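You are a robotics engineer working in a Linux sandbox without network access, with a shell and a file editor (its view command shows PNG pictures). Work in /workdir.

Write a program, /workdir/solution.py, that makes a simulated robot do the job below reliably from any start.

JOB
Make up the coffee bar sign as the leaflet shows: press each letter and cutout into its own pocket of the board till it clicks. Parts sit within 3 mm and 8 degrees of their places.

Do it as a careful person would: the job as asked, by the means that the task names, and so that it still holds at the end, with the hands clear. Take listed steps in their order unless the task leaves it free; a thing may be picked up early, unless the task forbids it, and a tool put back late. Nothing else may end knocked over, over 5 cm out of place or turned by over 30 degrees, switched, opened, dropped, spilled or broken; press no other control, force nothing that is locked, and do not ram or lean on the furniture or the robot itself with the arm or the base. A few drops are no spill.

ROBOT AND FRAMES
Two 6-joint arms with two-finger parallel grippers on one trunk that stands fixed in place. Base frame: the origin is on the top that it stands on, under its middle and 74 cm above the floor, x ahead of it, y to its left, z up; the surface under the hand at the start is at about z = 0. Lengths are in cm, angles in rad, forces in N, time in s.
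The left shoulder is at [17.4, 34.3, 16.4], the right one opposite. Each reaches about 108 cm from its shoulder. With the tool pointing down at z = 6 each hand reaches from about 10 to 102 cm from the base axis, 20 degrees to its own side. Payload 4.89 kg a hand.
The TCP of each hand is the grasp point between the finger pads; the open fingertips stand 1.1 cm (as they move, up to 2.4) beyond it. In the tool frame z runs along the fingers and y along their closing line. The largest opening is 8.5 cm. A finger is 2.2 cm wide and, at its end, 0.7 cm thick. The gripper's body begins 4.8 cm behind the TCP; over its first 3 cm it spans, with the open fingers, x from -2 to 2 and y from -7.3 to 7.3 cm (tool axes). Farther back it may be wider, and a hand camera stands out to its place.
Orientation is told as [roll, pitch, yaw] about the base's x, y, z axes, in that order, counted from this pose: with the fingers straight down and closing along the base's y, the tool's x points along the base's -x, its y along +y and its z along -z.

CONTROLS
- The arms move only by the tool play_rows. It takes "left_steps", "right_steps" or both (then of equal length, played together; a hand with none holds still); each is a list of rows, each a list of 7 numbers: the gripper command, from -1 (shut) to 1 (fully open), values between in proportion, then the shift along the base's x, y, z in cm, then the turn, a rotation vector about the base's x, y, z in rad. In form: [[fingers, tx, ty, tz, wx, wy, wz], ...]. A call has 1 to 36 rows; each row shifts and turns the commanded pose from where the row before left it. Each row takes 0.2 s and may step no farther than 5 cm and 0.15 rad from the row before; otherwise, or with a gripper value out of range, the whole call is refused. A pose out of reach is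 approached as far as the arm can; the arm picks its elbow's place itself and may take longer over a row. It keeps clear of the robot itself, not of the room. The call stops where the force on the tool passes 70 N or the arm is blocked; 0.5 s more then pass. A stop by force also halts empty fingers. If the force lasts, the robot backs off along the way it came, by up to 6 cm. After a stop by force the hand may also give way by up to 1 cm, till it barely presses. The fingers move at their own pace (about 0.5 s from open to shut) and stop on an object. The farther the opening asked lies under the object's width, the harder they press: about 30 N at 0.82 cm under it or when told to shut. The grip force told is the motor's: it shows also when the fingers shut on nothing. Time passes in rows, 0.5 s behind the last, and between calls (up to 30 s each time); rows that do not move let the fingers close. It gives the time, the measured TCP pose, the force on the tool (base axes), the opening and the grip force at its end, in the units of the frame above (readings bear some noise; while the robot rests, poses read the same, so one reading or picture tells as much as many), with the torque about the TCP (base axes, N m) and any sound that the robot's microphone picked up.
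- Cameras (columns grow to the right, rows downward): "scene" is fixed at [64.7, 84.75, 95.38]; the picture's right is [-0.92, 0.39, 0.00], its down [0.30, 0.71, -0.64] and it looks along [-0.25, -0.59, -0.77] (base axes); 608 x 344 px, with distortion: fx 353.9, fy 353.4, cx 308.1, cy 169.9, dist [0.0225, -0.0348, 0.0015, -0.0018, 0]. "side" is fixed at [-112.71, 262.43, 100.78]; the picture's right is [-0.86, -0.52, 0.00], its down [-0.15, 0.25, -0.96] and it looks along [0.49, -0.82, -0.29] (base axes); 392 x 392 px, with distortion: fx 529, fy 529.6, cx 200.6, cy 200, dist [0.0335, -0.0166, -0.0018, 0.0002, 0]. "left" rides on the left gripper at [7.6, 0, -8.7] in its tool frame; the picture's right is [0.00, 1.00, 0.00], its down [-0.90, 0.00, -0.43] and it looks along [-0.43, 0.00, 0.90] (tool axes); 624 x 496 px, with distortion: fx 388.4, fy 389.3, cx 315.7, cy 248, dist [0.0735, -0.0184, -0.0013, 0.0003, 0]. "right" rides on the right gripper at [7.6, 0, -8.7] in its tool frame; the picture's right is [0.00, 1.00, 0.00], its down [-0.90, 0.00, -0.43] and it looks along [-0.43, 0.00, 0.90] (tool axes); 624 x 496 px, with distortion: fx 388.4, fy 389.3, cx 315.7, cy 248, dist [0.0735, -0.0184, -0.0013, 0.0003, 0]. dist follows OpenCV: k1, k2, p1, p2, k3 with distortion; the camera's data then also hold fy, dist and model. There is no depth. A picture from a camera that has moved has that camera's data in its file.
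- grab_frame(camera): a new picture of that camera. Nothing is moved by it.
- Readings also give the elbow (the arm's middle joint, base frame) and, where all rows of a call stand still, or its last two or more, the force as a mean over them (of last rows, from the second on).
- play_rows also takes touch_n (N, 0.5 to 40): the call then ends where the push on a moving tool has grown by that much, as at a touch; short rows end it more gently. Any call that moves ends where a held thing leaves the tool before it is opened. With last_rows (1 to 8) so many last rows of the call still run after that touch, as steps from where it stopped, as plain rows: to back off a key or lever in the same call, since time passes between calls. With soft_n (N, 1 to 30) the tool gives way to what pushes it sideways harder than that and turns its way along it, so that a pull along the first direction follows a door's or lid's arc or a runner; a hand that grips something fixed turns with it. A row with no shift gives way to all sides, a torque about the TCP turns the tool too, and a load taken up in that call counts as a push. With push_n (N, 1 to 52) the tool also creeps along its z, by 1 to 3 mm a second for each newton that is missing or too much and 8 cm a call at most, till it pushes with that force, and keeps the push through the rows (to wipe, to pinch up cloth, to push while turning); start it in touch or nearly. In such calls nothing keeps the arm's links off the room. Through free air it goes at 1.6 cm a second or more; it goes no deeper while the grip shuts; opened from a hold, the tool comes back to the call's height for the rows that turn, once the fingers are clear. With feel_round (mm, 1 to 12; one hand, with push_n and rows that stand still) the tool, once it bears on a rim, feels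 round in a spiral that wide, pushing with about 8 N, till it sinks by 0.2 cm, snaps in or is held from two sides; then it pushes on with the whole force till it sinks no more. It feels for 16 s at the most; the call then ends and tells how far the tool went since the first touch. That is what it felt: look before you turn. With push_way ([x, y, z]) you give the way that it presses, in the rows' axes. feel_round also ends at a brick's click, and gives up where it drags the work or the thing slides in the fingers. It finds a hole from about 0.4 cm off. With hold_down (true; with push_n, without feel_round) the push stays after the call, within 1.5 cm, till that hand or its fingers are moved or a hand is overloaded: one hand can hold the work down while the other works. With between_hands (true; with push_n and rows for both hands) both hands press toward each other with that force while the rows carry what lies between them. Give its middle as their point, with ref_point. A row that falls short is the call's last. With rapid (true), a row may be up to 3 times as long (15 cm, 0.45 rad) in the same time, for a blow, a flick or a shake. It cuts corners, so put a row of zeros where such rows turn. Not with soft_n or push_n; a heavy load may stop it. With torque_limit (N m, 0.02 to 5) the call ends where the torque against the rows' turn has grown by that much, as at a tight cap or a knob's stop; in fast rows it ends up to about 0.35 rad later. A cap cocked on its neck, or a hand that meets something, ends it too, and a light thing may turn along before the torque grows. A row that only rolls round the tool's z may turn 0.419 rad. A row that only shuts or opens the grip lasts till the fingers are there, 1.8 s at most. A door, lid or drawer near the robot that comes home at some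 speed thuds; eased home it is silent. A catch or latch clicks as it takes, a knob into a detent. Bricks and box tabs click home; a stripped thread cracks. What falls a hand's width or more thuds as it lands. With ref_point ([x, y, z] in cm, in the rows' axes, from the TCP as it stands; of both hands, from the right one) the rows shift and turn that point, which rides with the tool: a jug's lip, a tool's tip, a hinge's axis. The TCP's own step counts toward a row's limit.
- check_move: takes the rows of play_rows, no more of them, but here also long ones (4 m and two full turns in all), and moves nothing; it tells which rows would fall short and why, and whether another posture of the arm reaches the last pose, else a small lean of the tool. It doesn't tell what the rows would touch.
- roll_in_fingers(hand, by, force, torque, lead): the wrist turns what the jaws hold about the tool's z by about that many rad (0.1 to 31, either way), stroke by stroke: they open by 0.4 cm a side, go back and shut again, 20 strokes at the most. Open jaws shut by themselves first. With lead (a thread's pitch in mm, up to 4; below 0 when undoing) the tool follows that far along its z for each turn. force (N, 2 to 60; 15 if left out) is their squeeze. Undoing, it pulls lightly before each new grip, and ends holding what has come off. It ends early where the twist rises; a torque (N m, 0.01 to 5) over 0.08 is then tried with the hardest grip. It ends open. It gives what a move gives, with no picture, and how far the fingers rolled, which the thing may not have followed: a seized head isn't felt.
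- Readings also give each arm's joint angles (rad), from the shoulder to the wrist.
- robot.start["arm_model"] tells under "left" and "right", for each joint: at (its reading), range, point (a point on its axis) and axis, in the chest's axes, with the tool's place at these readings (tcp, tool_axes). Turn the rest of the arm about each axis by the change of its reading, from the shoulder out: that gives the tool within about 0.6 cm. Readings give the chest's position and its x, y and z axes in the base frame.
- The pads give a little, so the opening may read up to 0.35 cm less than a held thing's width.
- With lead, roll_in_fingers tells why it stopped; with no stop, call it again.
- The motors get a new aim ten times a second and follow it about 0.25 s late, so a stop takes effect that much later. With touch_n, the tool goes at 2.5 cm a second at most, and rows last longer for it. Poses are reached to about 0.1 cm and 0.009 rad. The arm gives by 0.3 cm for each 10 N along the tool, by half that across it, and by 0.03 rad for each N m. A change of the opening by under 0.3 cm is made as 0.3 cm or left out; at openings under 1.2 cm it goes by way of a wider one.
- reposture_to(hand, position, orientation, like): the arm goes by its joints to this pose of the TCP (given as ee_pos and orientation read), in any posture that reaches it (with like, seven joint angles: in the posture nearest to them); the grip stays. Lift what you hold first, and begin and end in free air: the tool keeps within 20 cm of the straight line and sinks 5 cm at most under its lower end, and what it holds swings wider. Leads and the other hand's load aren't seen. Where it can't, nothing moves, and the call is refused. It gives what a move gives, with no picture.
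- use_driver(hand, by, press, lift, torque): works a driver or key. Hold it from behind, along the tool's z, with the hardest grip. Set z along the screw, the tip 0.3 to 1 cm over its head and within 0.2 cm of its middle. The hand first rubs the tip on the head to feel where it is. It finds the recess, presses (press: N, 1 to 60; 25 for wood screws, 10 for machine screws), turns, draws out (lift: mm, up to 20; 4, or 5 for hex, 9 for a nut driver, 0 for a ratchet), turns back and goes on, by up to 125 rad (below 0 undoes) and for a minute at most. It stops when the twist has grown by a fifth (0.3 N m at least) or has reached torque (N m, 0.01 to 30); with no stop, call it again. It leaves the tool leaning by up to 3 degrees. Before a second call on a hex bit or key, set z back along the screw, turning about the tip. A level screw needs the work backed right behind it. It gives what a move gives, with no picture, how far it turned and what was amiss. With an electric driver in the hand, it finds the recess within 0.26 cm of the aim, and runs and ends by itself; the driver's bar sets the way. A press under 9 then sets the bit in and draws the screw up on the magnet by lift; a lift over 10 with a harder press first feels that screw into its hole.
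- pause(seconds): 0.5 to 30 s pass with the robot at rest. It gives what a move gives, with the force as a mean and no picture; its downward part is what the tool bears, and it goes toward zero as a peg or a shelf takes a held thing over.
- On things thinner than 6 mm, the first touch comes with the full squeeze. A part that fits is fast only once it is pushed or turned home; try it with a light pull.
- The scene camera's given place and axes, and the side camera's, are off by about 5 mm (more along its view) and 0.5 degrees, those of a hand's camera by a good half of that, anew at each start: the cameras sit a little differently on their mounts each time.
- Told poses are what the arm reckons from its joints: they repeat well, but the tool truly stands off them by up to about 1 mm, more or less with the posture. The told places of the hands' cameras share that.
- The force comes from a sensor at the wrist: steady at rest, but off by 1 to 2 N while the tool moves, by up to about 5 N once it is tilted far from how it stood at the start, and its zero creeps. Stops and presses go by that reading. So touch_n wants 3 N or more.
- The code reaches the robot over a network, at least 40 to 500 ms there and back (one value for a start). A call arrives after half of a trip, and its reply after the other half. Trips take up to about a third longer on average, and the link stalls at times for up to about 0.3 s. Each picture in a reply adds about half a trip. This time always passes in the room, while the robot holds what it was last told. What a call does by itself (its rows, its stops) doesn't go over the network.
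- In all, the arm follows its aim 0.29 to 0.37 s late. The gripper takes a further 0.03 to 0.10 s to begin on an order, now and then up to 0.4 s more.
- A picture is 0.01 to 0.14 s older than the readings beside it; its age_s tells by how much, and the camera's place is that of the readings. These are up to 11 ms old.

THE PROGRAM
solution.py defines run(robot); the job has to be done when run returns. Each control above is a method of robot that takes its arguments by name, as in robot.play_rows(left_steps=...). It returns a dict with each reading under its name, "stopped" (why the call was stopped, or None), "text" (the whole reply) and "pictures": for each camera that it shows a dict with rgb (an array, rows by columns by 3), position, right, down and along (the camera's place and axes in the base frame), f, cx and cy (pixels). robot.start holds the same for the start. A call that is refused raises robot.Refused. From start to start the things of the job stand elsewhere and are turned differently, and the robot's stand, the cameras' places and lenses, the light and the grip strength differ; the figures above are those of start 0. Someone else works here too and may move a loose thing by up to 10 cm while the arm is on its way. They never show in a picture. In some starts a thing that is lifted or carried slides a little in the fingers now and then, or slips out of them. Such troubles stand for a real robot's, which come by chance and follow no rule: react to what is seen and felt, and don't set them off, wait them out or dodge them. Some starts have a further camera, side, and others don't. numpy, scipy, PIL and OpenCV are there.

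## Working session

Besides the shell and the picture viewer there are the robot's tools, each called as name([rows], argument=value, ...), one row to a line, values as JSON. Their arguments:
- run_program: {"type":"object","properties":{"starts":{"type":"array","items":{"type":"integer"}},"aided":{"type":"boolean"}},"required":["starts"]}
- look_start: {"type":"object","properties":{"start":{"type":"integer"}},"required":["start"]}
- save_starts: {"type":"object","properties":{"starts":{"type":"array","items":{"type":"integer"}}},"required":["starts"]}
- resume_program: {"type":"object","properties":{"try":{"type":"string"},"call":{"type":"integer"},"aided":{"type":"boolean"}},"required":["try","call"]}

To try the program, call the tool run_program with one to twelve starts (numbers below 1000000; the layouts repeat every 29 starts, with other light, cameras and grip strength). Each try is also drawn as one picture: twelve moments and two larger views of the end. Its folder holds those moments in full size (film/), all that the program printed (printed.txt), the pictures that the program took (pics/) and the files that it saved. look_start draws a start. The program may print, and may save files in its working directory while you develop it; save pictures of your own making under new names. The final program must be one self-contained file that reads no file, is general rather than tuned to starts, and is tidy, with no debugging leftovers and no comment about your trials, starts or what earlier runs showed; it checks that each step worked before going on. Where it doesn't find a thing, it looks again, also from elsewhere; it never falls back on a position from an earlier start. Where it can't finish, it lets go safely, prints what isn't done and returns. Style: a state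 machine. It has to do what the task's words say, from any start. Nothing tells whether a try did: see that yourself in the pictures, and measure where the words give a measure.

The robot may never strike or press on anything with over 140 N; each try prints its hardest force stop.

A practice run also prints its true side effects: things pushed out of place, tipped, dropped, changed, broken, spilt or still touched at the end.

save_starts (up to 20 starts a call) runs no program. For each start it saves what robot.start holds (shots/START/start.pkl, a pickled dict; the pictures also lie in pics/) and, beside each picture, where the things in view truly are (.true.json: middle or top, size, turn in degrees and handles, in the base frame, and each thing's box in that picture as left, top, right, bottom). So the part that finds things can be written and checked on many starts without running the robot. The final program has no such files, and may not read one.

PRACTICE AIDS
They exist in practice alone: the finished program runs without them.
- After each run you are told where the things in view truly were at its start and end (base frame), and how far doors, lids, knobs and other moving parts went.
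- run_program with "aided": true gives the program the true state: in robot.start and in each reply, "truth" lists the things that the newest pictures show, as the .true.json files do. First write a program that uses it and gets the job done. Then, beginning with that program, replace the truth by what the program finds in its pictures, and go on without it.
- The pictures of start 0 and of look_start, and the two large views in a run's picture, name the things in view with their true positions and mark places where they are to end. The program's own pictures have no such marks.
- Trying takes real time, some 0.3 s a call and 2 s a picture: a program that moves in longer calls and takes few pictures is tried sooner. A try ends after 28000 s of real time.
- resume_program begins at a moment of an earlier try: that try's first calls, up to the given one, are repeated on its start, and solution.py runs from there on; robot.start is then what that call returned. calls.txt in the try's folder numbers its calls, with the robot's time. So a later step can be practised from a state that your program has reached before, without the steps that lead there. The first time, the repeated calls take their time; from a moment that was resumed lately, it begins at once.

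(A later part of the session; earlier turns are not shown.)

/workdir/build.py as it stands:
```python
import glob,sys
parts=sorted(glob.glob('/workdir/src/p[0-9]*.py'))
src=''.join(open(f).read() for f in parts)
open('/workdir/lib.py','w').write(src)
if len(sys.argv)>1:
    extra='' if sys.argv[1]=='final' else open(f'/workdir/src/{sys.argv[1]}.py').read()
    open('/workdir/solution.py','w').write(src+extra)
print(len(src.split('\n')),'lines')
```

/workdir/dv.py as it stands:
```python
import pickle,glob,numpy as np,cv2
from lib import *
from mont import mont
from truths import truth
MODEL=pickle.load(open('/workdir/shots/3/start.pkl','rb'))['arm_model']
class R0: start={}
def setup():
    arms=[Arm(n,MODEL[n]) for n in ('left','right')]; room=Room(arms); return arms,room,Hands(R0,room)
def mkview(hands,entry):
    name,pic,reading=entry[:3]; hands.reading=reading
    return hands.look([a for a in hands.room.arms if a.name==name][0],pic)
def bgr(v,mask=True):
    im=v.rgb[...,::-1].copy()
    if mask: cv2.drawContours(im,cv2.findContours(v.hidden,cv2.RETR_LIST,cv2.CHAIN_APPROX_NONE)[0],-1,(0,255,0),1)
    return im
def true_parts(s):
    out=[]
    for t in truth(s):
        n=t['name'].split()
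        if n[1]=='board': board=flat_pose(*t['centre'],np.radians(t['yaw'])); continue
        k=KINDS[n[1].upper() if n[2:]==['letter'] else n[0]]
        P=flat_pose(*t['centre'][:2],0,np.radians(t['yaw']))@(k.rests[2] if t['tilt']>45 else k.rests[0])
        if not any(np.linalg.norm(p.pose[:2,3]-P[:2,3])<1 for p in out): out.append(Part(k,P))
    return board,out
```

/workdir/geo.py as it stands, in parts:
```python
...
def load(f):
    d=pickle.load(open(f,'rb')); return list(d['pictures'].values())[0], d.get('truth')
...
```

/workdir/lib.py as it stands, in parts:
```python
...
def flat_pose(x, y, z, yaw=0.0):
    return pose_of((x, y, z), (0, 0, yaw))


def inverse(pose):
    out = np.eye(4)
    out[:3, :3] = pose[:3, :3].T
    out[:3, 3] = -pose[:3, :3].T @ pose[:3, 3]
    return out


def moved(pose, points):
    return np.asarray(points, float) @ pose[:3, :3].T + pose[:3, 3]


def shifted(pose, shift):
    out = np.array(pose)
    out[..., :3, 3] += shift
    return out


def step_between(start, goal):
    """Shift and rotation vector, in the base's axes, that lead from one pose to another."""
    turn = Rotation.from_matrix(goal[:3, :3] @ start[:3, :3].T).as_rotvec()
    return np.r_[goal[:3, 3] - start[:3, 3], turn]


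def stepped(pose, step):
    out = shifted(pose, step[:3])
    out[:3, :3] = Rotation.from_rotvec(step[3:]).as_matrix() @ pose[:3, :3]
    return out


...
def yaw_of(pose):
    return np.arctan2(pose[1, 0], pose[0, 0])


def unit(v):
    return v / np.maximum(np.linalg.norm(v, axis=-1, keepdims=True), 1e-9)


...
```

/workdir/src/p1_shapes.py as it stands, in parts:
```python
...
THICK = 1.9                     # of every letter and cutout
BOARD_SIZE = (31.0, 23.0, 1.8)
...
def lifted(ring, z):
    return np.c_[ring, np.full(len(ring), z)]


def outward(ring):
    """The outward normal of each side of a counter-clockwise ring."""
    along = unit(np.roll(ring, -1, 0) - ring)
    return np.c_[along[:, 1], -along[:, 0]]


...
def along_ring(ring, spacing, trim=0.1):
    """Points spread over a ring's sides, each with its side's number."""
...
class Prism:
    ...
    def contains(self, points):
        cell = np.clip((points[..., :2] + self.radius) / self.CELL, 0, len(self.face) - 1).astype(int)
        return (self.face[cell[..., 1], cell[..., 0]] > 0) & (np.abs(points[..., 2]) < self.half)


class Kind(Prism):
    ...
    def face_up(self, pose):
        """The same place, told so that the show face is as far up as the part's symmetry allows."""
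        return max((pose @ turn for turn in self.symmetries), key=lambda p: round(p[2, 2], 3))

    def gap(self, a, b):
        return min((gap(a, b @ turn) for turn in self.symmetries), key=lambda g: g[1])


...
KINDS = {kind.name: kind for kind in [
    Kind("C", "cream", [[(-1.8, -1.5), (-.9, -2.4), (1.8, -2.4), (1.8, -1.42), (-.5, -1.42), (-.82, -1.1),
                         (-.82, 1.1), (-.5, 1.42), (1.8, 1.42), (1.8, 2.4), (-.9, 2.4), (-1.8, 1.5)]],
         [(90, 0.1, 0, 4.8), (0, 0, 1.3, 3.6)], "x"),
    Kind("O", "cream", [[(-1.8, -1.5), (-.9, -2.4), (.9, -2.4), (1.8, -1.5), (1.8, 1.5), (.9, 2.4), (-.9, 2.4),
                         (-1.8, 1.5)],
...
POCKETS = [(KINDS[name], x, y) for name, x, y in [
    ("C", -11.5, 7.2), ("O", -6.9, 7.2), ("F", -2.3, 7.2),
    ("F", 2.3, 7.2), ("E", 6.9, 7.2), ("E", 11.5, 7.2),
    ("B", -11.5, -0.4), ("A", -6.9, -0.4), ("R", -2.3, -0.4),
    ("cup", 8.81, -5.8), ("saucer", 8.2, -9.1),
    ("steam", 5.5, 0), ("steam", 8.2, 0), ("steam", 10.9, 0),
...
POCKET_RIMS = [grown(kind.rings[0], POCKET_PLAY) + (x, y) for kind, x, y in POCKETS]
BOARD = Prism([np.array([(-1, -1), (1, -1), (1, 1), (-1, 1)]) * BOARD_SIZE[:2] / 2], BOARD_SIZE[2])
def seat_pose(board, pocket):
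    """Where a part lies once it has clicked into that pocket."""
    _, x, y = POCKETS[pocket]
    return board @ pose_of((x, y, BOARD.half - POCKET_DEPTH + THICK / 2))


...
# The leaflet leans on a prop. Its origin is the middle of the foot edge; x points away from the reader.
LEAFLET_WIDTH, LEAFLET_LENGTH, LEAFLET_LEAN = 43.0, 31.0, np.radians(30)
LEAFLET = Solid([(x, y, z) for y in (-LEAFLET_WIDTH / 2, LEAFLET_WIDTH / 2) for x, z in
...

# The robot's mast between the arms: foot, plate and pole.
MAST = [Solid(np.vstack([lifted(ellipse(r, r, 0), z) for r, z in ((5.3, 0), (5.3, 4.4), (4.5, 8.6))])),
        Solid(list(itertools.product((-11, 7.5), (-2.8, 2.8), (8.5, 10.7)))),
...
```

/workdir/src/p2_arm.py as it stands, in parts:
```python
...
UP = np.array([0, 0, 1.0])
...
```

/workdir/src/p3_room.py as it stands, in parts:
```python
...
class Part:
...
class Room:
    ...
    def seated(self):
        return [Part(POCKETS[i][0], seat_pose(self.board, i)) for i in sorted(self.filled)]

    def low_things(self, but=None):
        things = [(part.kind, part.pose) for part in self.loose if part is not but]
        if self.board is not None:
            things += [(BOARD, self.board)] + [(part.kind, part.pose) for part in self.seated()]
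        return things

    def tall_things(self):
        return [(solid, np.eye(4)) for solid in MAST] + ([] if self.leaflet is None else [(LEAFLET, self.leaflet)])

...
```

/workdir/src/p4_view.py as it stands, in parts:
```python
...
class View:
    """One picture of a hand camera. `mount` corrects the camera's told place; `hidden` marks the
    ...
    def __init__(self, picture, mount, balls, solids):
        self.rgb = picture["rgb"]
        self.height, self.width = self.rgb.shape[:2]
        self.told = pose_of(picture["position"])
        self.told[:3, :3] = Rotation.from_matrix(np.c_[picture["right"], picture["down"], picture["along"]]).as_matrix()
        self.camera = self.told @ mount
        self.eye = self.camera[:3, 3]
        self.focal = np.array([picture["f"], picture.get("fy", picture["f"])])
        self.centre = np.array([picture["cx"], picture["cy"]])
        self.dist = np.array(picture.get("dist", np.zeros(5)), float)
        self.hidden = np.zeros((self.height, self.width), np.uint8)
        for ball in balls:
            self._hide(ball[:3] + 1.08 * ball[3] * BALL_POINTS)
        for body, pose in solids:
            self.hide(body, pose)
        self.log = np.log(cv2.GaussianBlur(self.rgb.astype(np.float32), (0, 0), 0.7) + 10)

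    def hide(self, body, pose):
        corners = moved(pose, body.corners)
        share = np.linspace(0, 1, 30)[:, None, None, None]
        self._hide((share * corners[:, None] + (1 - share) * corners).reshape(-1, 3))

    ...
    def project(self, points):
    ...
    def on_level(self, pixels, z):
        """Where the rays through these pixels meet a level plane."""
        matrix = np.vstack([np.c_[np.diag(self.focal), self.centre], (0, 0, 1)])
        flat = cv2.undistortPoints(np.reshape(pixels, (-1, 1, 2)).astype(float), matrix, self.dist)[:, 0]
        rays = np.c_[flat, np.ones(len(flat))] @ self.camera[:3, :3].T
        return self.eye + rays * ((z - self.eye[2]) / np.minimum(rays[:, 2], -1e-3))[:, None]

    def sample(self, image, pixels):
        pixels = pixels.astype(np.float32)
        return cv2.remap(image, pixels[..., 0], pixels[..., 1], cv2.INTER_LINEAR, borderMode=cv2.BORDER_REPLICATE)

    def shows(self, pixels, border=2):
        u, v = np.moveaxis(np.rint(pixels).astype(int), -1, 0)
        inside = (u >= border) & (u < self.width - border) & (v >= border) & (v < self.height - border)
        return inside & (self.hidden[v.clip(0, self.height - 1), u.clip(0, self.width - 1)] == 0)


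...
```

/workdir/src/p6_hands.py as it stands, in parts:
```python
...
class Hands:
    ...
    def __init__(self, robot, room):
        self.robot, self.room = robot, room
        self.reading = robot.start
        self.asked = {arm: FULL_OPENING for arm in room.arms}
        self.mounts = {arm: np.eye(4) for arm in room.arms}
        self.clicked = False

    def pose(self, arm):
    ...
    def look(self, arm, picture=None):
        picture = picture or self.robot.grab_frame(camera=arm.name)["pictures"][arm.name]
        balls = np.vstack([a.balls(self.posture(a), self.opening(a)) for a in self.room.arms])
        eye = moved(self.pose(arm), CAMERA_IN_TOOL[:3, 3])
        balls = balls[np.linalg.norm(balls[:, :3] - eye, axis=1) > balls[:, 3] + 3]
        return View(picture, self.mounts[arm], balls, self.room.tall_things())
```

View /workdir/v/a.png

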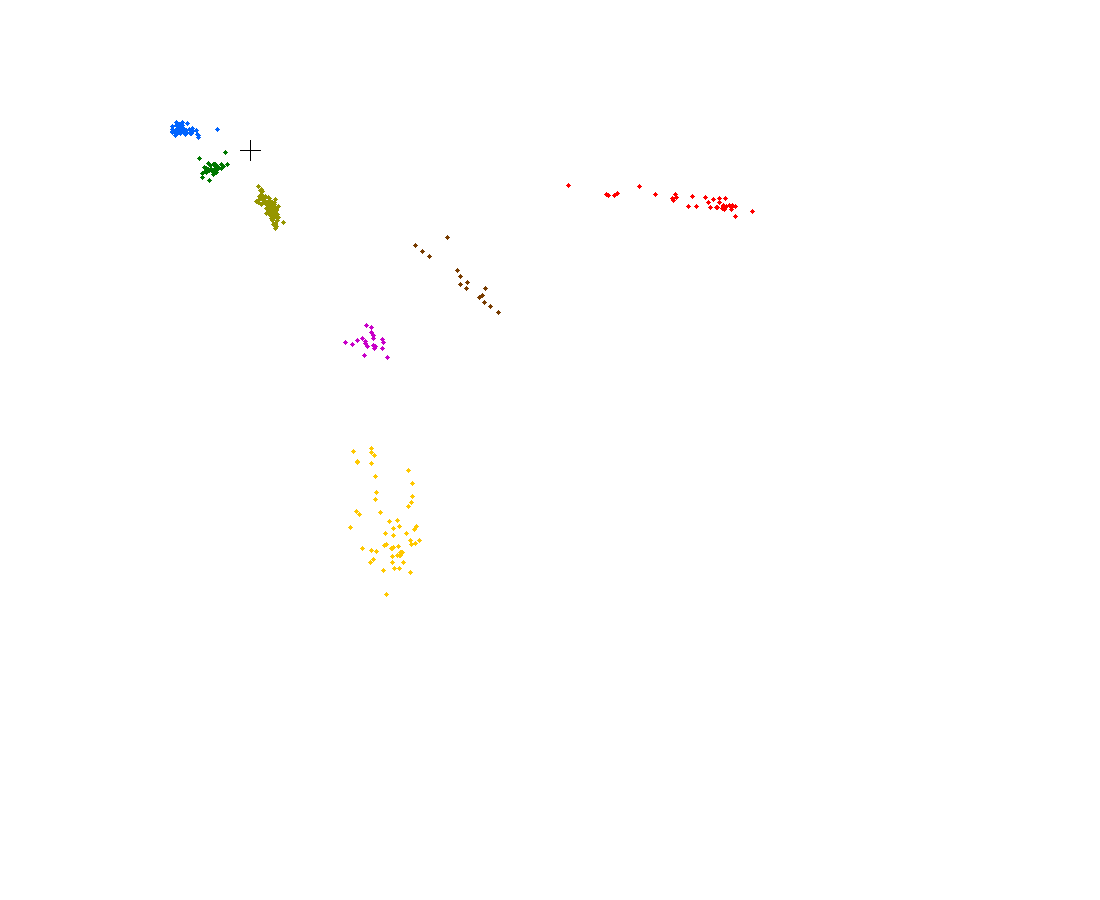

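```bash
cd /workdir; python - <<'E'
s=open('src/p1_shapes.py').read()
s=s.replace("LEAFLET_WIDTH, LEAFLET_LENGTH, LEAFLET_LEAN = 43.0, 31.0, np.radians(30)","LEAFLET_WIDTH, LEAFLET_LENGTH, LEAFLET_LEAN = 42.6, 30.4, np.radians(30)")
s=s.replace('''
# The robot's mast''','''# Its nine pictures as (brightness, corners in cm from the middle of the foot edge); the paper is 1.
LEAFLET_PICTURES = [(0.3 if shift < 0 else 0.6, np.array([(-4.05, 19.8), (3, 18.55), (4.1, 23.2), (-2.9, 24.7)]) + (shift, 0))
                    for shift in (-13.35, 0, 13.35)] + [
    (0.6, [(-17.8, 11.1), (-10.2, 9.8), (-9.1, 14.8), (-16.7, 16)]), (0.6, [(-6.6, 11.1), (2.6, 9.6), (4.3, 16.2), (-6.6, 16.2)]),
    (0.6, [(6.9, 9.5), (16.1, 9.5), (17.6, 15.7), (6.9, 16.2)]), (0.6, [(-16.9, 2.3), (-6.7, 0.8), (-6.7, 7.4), (-15.7, 7.3)]),
    (0.3, [(-5.3, 2.7), (4, 1.1), (5.5, 7.1), (-3.9, 8.7)]), (0.3, [(8.9, 1.1), (18.1, 1.1), (18.1, 7.9), (8.9, 7.9)])]

# The robot's mast''')
open('src/p1_shapes.py','w').write(s)
s=open('src/p4_view.py').read()
s=s.replace('''        self.log = np.log(cv2.GaussianBlur(self.rgb.astype(np.float32), (0, 0), 0.7) + 10)
''','''        self.tones = None

    def balance(self, white):
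        """Sets `tones`: per pixel the logs of red over green and blue over green, and of the brightness."""
        red, green, blue = cv2.split(np.log(cv2.GaussianBlur(self.rgb / np.float32(white), (0, 0), 0.8) + 10))
        self.tones = cv2.merge([red - green, blue - green, (red + green + blue) / 3])
''')
s=s.replace('''    def shows(self''','''    def flattened(self, image, middle, cells, cell):
        """A level patch of the room round a point, with x along its columns, and which of it is in sight."""
        x, y = np.meshgrid(*[(np.arange(n) - (n - 1) / 2) * cell for n in cells])
        pixels = self.project(middle + np.stack([x, y, 0 * x], -1))
        return self.sample(image, pixels), self.shows(pixels)

    def shows(self''')
open('src/p4_view.py','w').write(s)
s=open('src/p3_room.py').read()
s=s.replace('''    def low_things(''','''    def over_board(self, points, border=0.0):
        if self.board is None:
            return np.zeros(points.shape[:-1], bool)
        local = moved(inverse(self.board), points)
        return (np.abs(local[..., :2]) < np.array(BOARD_SIZE[:2]) / 2 + border).all(-1)

    def over_table(self, points):
        middle = 0 if self.board is None else self.board[1, 3]
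        return (np.abs(points[..., 0] - 34) < 40) & (np.abs(points[..., 1] - middle) < 68)

    def low_things(''')
open('src/p3_room.py','w').write(s)
s=open('src/p6_hands.py').read()
s=s.replace('''        return View(picture, self.mounts[arm], balls, self.room.tall_things())
''','''        view = View(picture, self.mounts[arm], balls, self.room.tall_things())
        pixels = np.stack(np.meshgrid(range(4, view.width, 8), range(4, view.height, 8)), -1).reshape(-1, 2)
        points = view.on_level(pixels, 0)
        bare = pixels[view.shows(pixels) & self.room.over_table(points) & ~self.room.over_board(points, 3)]
        if len(bare) > 600:
            colours = cv2.blur(view.rgb.astype(np.float32), (5, 5))[bare[:, 1], bare[:, 0]] + 1e-3
            self.whites[arm] = np.median(colours / colours[:, 1:2], 0)
        view.balance(self.whites[arm])
        return view
''').replace('''        self.clicked = False
''','''        self.whites = {arm: np.ones(3) for arm in room.arms}
        self.clicked = False
''')
open('src/p6_hands.py','w').write(s)
E
cat > src/p5_see.py <<'E'


# ---------------------------------------------------------------- finding things in pictures

# Colours as the first two tones, with the table top as white.
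COLOURS = {"table": (0, 0), "face": (-0.05, -0.03), "wood": (0.17, -0.27), "cream": (0.03, -0.085),
           "yellow": (0.2, -0.55), "red": (0.64, -0.08), "brown": (0.31, -0.19), "blue": (-0.1, 0.03)}
FLAT = (3, 3, 0.05, 0.004, 0.004, 0.3)      # how far a pose may be off, for a thing that lies flat


def fit_edges(view, edges_at, pose, spread, reaches, axes=np.eye(3)):
    """Moves a pose until the model's edges lie on the picture's. `edges_at(pose)` gives points, directions
    and the tones that change across each. Returns the pose, the share of edges found and their number."""
    expected, frame = pose, np.kron(np.eye(2), axes)
    stiffness = frame @ np.diag(1 / np.square(spread)) @ frame.T
    for reach in reaches:
        points, along, change = edges_at(pose)
        pixels = view.project(moved(pose, points))
        shown = view.shows(pixels, 4)
        if shown.sum() < 12:
            return pose, 0.0, 0
        points, along, change, pixels = points[shown], along[shown], change[shown], pixels[shown]
        tangent = unit(view.project(moved(pose, points + 0.02 * along)) - pixels)
        normal = tangent[:, ::-1] * (1, -1)
        miss, strength = nearest_edges(view, pixels, tangent, normal, change, reach)
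        slopes = np.stack([((view.project(moved(stepped(pose, 1e-4 * axis), points)) - pixels) * normal).sum(1) / 1e-4
                           for axis in np.eye(6)], 1)
        step, pull = np.zeros(6), stiffness @ step_between(pose, expected)
        for width in (1.0, 0.6, 0.4, 0.3):
            weight = strength / (1 + ((miss - slopes @ step) / (0.3 + width * reach / 2)) ** 2) ** 2
            weighted = slopes.T * weight / (1 + reach / 4) ** 2
            step = np.linalg.solve(weighted @ slopes + stiffness, weighted @ miss + pull)
        pose = stepped(pose, step)
    found = strength * np.exp(-0.5 * ((miss - slopes @ step) / 1.3) ** 2)
    return pose, found.mean(), found.sum()


def nearest_edges(view, pixels, tangent, normal, change, reach):
    """Along each normal, the offset of the best edge and how sure it is (0 to 1)."""
    across = np.arange(-reach - 4, reach + 5.0)
    line = pixels[:, None] + across[:, None] * normal[:, None]
    profile = np.mean([view.sample(view.tones, line + shift * tangent[:, None]) for shift in (-2, 0, 2)], 0)
    steps = (profile[:, 2:] - profile[:, :-2])
    steps = (steps[:, :-2] + 2 * steps[:, 1:-1] + steps[:, 2:]) / 4
    size = np.linalg.norm(steps * change[:, None], axis=-1)
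    across, inner = across[3:-3], size[:, 1:-1]
    peak = (inner >= size[:, :-2]) & (inner >= size[:, 2:]) & view.shows(line[:, 3:-3])
    best = (peak * np.minimum(inner, 1.5 + 0.2 * inner) * np.exp(-0.5 * (across / reach) ** 2)).argmax(1)
    rows = np.arange(len(best))
    before, top, after = size[rows, best], size[rows, best + 1], size[rows, best + 2]
    offset = across[best] + np.clip(0.5 * (after - before) / np.maximum(2 * top - before - after, 1e-6), -0.5, 0.5)
    return offset, peak[rows, best] * top ** 4 / (top ** 4 + 0.6 ** 4)


def part_edges(view, kind):
    hue = 1 / min(0.35 * np.linalg.norm(COLOURS[kind.colour]), 0.07)
    points, along, first, second = np.moveaxis(kind.edges, 1, 0)

    def edges_at(pose):
        eye = moved(inverse(pose), view.eye)
        sight = unit(eye - points)
        facing = np.c_[(sight * first).sum(1), (sight * second).sum(1)]
        ray = (points + 0.04 * (first + second))[:, None] + np.linspace(0.15, 4.5, 24)[:, None] * sight[:, None]
        shown = (facing.max(1) > 0.1) & ~kind.contains(ray).any(1)
        crease = facing.min(1) > 0
        top = first[:, 2] * eye[2] > 0
        wide = facing.max(1) * THICK * view.focal[0] / np.linalg.norm(eye) > 4
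        use = shown & (top | (~crease & wide))
        change = np.where(top[:, None], (hue, hue, 1 / 0.12), (hue, hue, 1 / 0.3))
        return points[use], along[use], change[use]
    return edges_at


def board_edges(open_pockets):
    rings = [POCKET_RIMS[i] for i in open_pockets] + [BOARD.rings[0]]
    points, along, change = [], [], []
    for ring in rings:
        outer = ring is BOARD.rings[0]
        spots, sides = along_ring(ring, 0.6, 1.5) if outer else along_ring(ring, 0.3)
        points.append(lifted(spots, BOARD.half))
        along.append(np.cross(UP, lifted(outward(ring), 0))[sides])
        change.append(np.tile((1 / 0.07, 1 / 0.07, 1 / 0.15 if outer else 0), (len(spots), 1)))
    edges = np.vstack(points), np.vstack(along), np.vstack(change)
    return lambda pose: edges


def fit_board(view, room, pose, spread=FLAT, reaches=(10, 6, 3, 2)):
    """The board's pose near a guess, from its outline and the rims of the open pockets."""
    hidden = view.hidden.copy()
    for i in room.filled:
        view.hide(POCKETS[i][0], seat_pose(pose, i))
    result = fit_edges(view, board_edges(set(range(len(POCKETS))) - room.filled), pose, spread, reaches)
    view.hidden = hidden
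    return result


def contrast(image, shown, width):
    """What differs from its surroundings, and zero where nothing is in sight."""
    shown = shown.astype(np.float32)
    around = cv2.GaussianBlur(image * shown, (0, 0), width) / (cv2.GaussianBlur(shown, (0, 0), width) + 1e-3)
    return np.clip(image - around, -0.5, 0.5) * shown


def find_board(view, room):
    """The board's pose, if enough of it is in this picture."""
    cell, size = 0.5, 90
    middle = np.array([32, 0, BOARD_SIZE[2]])
    red = cv2.GaussianBlur(view.tones[..., 0] + view.tones[..., 2], (0, 0), 1.5)
    patch = contrast(*view.flattened(red, middle, (180, 240), cell), 2 / cell)
    guesses = []
    for yaw in np.arange(0, 2 * np.pi, 0.06):
        drawn = np.full((size, size), 200, np.uint8)
        for ring, shade in [(BOARD.rings[0], 0)] + [(rim, 255) for rim in POCKET_RIMS]:
            corners = moved(flat_pose(0, 0, 0, yaw), lifted(ring, 0))[:, :2] / cell + (size - 1) / 2
            cv2.fillPoly(drawn, [np.int32(corners * 16)], shade, cv2.LINE_AA, 4)
        model = contrast(drawn / np.float32(255), np.ones_like(drawn), 2 / cell)
        _, score, _, place = cv2.minMaxLoc(cv2.matchTemplate(patch, model, cv2.TM_CCORR))
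        x, y = middle[:2] + (np.array(place) + (size - np.array(patch.shape[::-1])) / 2) * cell
        guesses.append((score, flat_pose(x, y, BOARD.half, yaw)))
    guesses.sort(key=lambda guess: -guess[0])
    pose, quality, count = max((fit_board(view, room, pose, (3, 3, 0.4, 0.01, 0.01, 0.3)) for _, pose in guesses[:4]),
                               key=lambda fit: fit[1] * fit[2])
    return flat_pose(*pose[:2, 3], BOARD.half, yaw_of(pose)) if quality > 0.6 and count > 100 else None


def find_leaflet(views):
    """The leaflet's pose by the pattern of its pictures, and how well they match (0 to 1)."""
    cell, wide, high = 0.5, 92, 54
    drawn = np.full((high, wide), 170, np.uint8)
    sheet = [(-21, 0), (21, 0), (21, 30), (-21, 30)]
    for shade, corners in [(1.0, sheet)] + LEAFLET_PICTURES:
        cv2.fillPoly(drawn, [np.int32((np.array(corners) / cell + ((wide - 1) / 2, 3)) * 16)], 255 * shade, cv2.LINE_AA, 4)
    model = contrast(np.log(drawn.astype(np.float32)), np.ones_like(drawn), 2.5 / cell)
    right, up = np.meshgrid(np.arange(-130, 130.5) * cell, (np.arange(high) - 3) * cell)
    sheet = np.stack([np.where(up > 0, up * np.sin(LEAFLET_LEAN), up), -right, up.clip(0) * np.cos(LEAFLET_LEAN)], -1)
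    lights = [cv2.GaussianBlur(view.tones[..., 2], (0, 0), 2) for view in views]

    def match(x, yaw):
        plane = flat_pose(x, 0, 0, yaw)
        product, energy = 0, 0
        for view, light in zip(views, lights):
            pixels = view.project(moved(plane, sheet))
            shown = view.shows(pixels)
            patch = contrast(view.sample(light, pixels), shown, 2.5 / cell)
            product += cv2.matchTemplate(patch, model, cv2.TM_CCORR)[0]
            energy += cv2.matchTemplate(patch * patch + 0.01 * shown, np.ones_like(model), cv2.TM_CCORR)[0] / 2
            energy += cv2.matchTemplate(shown.astype(np.float32), model * model, cv2.TM_CCORR)[0] / 2
        score = product / (energy + 0.25 * (model * model).sum())
        along = right[0, score.argmax()] + (wide - 1) / 2 * cell
        return score.max(), x, yaw, plane @ flat_pose(0, -along, 0)

    best = max((match(x, yaw) for x in np.arange(42, 70, 1.5) for yaw in np.arange(-0.4, 0.41, 0.08)),
               key=lambda m: m[0])
    for size in (1, 0.5, 0.5, 0.25):
        best = max((match(best[1] + size * a, best[2] + size * b) for a in (-1, 0, 1) for b in (-0.05, 0, 0.05)),
                   key=lambda m: m[0])
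    return best[3], best[0]


def colour_labels(view, room):
    """For each pixel the number of its colour in COLOURS."""
    size = (view.width // 8, view.height // 8)
    pixels = np.stack(np.meshgrid(*[np.arange(n) * 8 + 3.5 for n in size]), -1)
    points = view.on_level(pixels, BOARD.half).reshape(pixels.shape[:2] + (3,))
    on_board = room.over_board(points, 1.0)
    scale = view.focal[0] / view.eye[2]
    hues = cv2.GaussianBlur(view.tones[..., :2], (0, 0), 0.8 + 0.04 * scale)
    # the table's own colour drifts a little with glare and shade
    small = cv2.resize(hues, size, interpolation=cv2.INTER_AREA)
    bare = (view.shows(pixels) & ~on_board & (np.linalg.norm(small, axis=-1) < 0.045)).astype(np.float32)
    drift = cv2.GaussianBlur(small * bare[..., None], (0, 0), 0.4 * scale)
    drift /= cv2.GaussianBlur(bare, (0, 0), 0.4 * scale)[..., None] + 0.05
    hues -= cv2.resize(drift, hues.shape[1::-1])
    distances = []
    for colour in np.array(list(COLOURS.values()), np.float32):
        amount = np.clip(hues @ colour / max(colour @ colour, 1e-6), 0.75, 1.2)
        distances.append(np.linalg.norm(hues - amount[..., None] * colour, axis=-1))
    off_board = cv2.resize(np.uint8(~on_board), hues.shape[1::-1], interpolation=cv2.INTER_NEAREST)
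    return np.argmin([d + off_board * (name in ("face", "wood")) for name, d in zip(COLOURS, distances)], 0)


def shadow(view, kind, pose, middle, size, cell):
    """The part's outline as the camera sees it, drawn on the level patch round `middle`."""
    drawn = np.zeros((size, size), np.uint8)
    ends = []
    for z in (kind.half, -kind.half):
        rays = [moved(pose, lifted(ring, z)) - view.eye for ring in kind.rings]
        ends.append([np.int32(((view.eye + ray * (middle[2] - view.eye[2]) / ray[:, 2:] - middle)[:, :2] / cell
                               + (size - 1) / 2) * 16) for ray in rays])
        cv2.fillPoly(drawn, ends[-1], 1, shift=4)
    for top, bottom in zip(*ends):
        for side in np.stack([top, bottom, np.roll(bottom, 1, 0), np.roll(top, 1, 0)], 1):
            cv2.fillConvexPoly(drawn, side, 1, shift=4)
    return drawn.astype(np.float32)


def match_part(view, coloured, guesses, spread, slack, axes=np.eye(3), tries=5):
    """The Part that fits best. Each guess (kind, pose) may be `slack` cm off; `coloured` marks its colour."""
    cell, size = 0.1, 96
    middle = np.mean([pose[:3, 3] for _, pose in guesses], 0)
    extra = int(slack / cell)
    patch, shown = view.flattened(coloured, middle, (size + 2 * extra,) * 2, cell)
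    votes = (2 * patch - 1) * shown
    ranked = []
    for kind, pose in guesses:
        drawn = shadow(view, kind, pose, middle, size, cell)
        _, score, _, place = cv2.minMaxLoc(cv2.matchTemplate(votes, drawn, cv2.TM_CCORR))
        ranked.append((score, kind, shifted(pose, np.r_[(np.array(place) - extra) * cell, 0])))
    ranked.sort(key=lambda entry: -entry[0])
    scale = view.focal[0] / np.linalg.norm(middle - view.eye)
    reaches = [int(np.ceil(scale * cm)) + 1 for cm in (0.22, 0.15, 0.08, 0.04)]
    patch, shown = patch[extra:-extra, extra:-extra], shown[extra:-extra, extra:-extra]
    tried, fitted = [], []
    for _, kind, pose in ranked:
        if len(tried) < tries and not any(kind is k and kind.gap(pose, p)[1] < 0.2 and kind.gap(pose, p)[0] < 0.5
                                          for k, p in tried):
            tried.append((kind, pose))
            pose, edges, _ = fit_edges(view, part_edges(view, kind), pose, spread, reaches, axes)
            drawn = shadow(view, kind, pose, middle, size, cell)
            inside = (drawn * patch * shown).sum()
            fitted.append((inside, (drawn * shown).sum(), drawn.sum(), edges, kind, pose))
    most = max(fit[0] for fit in fitted)
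    return max((Part(kind, kind.face_up(pose), edges * inside / (seen + most - inside + 1) * np.sqrt(seen / (area + 1)))
                for inside, seen, area, edges, kind, pose in fitted), key=lambda part: part.quality)


def find_parts(view, room, kinds, near=None):
    """The loose parts of these kinds in a picture; with `near` (point, radius) only those round that place."""
    labels = colour_labels(view, room)
    hidden = view.hidden.copy()
    for part in room.seated():
        view.hide(part.kind, part.pose)
    found = []
    for colour in sorted({kind.colour for kind in kinds}):
        coloured = np.uint8(labels == list(COLOURS).index(colour))
        width = 2 * int(0.2 * view.focal[0] / view.eye[2]) + 1
        solid = cv2.morphologyEx(coloured & (view.hidden == 0), cv2.MORPH_OPEN, np.ones((width, width), np.uint8))
        solid = cv2.morphologyEx(solid, cv2.MORPH_CLOSE, np.ones((width, width), np.uint8))
        _, _, boxes, centres = cv2.connectedComponentsWithStats(solid)
        for box, centre in zip(boxes[1:], centres[1:]):
            point, right, below = view.on_level(centre + np.array([(0, 0), (1, 0), (0, 1)]), THICK / 2)
            area = box[cv2.CC_STAT_AREA] * np.linalg.norm(np.cross(right - point, below - point))
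            if not (1.5 < area < 70 and room.over_table(point) and np.linalg.norm(point - view.eye) < 75):
                continue
            if near is not None and np.linalg.norm((point - near[0])[:2]) > near[1]:
                continue
            part = identify(view, room, coloured.astype(np.float32), [k for k in kinds if k.colour == colour], centre)
            if part.quality > 0.3:
                found.append(part)
    view.hidden = hidden
    return found


def identify(view, room, coloured, kinds, pixel):
    """The part at a blob of colour: one that lies as parts usually do, or else in any other way."""
    def guesses(rests, level):
        for kind in kinds:
            for rest in rests(kind):
                x, y, _ = view.on_level(pixel, level + rest[2, 3])[0]
                half = any(abs(rest[2, :3] @ turn[:3, :3] @ rest[2, :3] - 1) < 1e-3 for turn in kind.symmetries[1:])
                for yaw in np.arange(0, np.pi if half else 2 * np.pi, np.pi / 15):
                    yield kind, flat_pose(x, y, level, yaw) @ rest

    level = BOARD_SIZE[2] * room.over_board(view.on_level(pixel, BOARD_SIZE[2] + THICK / 2)[0])
    spread = (3, 3, 0.15, 0.02, 0.02, 0.3)
    part = match_part(view, coloured, list(guesses(lambda k: k.rests if k.name == "saucer" else k.rests[:1], level)),
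                      spread, 1.2)
    return part
E
python build.py; cat > t_see.py <<'E'
from dv import *
import time,sys
def draw(im,v,kind,pose,col=(0,255,0)):
    for ring in kind.rings:
        cv2.polylines(im,[np.int32(v.project(moved(pose,lifted(ring,kind.half*np.sign(moved(inverse(pose),v.eye)[2]))))*16)],True,col,1,cv2.LINE_AA,4)
if __name__=='__main__':
  for f in sorted(glob.glob('runs/*/survey.pkl')):
    s=int(f.split('start')[1].split('/')[0]); log=pickle.load(open(f,'rb'))
    arms,room,hands=setup(); board,parts=true_parts(s)
    views=[mkview(hands,e) for e in log]
    t=time.time(); out=[]
    for v in views:
        b=find_board(v,room)
        out.append(None if b is None else np.round(step_between(board,b)[[0,1,5]],2).tolist())
        if b is not None and room.board is None: room.board=b
    print(s,'board',out,round(time.time()-t,1))
    t=time.time(); L,q=find_leaflet(views); print('  leaflet',L[:2,3].round(1),np.degrees(yaw_of(L)).round(1),round(q,2),round(time.time()-t,1))
    room.leaflet=L
    views=[mkview(hands,e) for e in log]
    t=time.time(); seen=set()
    for i,v in enumerate(views):
        line=[]
        for p in find_parts(v,room,list(KINDS.values())):
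            tp=min(parts,key=lambda q:np.linalg.norm(q.pose[:2,3]-p.pose[:2,3])); d,a=p.kind.gap(p.pose,tp.pose)
            ok=tp.kind is p.kind and d<1.2 and a<.2
            if ok: seen.add(id(tp))
            line.append(f'{p.kind.name}:{p.quality:.2f}'+('' if ok else f'[{tp.kind.name} {d:.1f} {np.degrees(a):.0f}]'))
        print('  ',i,' '.join(line))
    print('   missing',[p.kind.name for p in parts if id(p) not in seen],round(time.time()-t,1))
E
python t_see.py
```

```text
1048 lines
116 board [[0.17, -0.08, -0.0], [-0.04, 0.44, -0.0], None, None, [0.23, 0.16, -0.01], None, [0.19, 0.41, -0.0]] 1.9Traceback (most recent call last):
  File "/workdir/t_see.py", line 17, in <module>
    t=time.time(); L,q=find_leaflet(views); print('  leaflet',L[:2,3].round(1),np.degrees(yaw_of(L)).round(1),round(q,2),round(time.time()-t,1))
                       ~~~~~~~~~~~~^^^^^^^
  File "/workdir/lib.py", line 772, in find_leaflet
    best = max((match(x, yaw) for x in np.arange(42, 70, 1.5) for yaw in np.arange(-0.4, 0.41, 0.08)),
               key=lambda m: m[0])
  File "/workdir/lib.py", line 772, in <genexpr>
    best = max((match(x, yaw) for x in np.arange(42, 70, 1.5) for yaw in np.arange(-0.4, 0.41, 0.08)),
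                ~~~~~^^^^^^^^
  File "/workdir/lib.py", line 766, in match
    energy += cv2.matchTemplate(patch * patch + 0.01 * shown, np.ones_like(model), cv2.TM_CCORR)[0] / 2
              ~~~~~~~~~~~~~~~~~^^^^^^^^^^^^^^^^^^^^^^^^^^^^^^^^^^^^^^^^^^^^^^^^^^^^^^^^^^^^^^^^^
cv2.error: OpenCV(4.12.0) /io/opencv/modules/imgproc/src/templmatch.cpp:1168: error: (-215:Assertion failed) (depth == CV_8U || depth == CV_32F) && type == _templ.type() && _img.dims() <= 2 in function 'matchTemplate'
```

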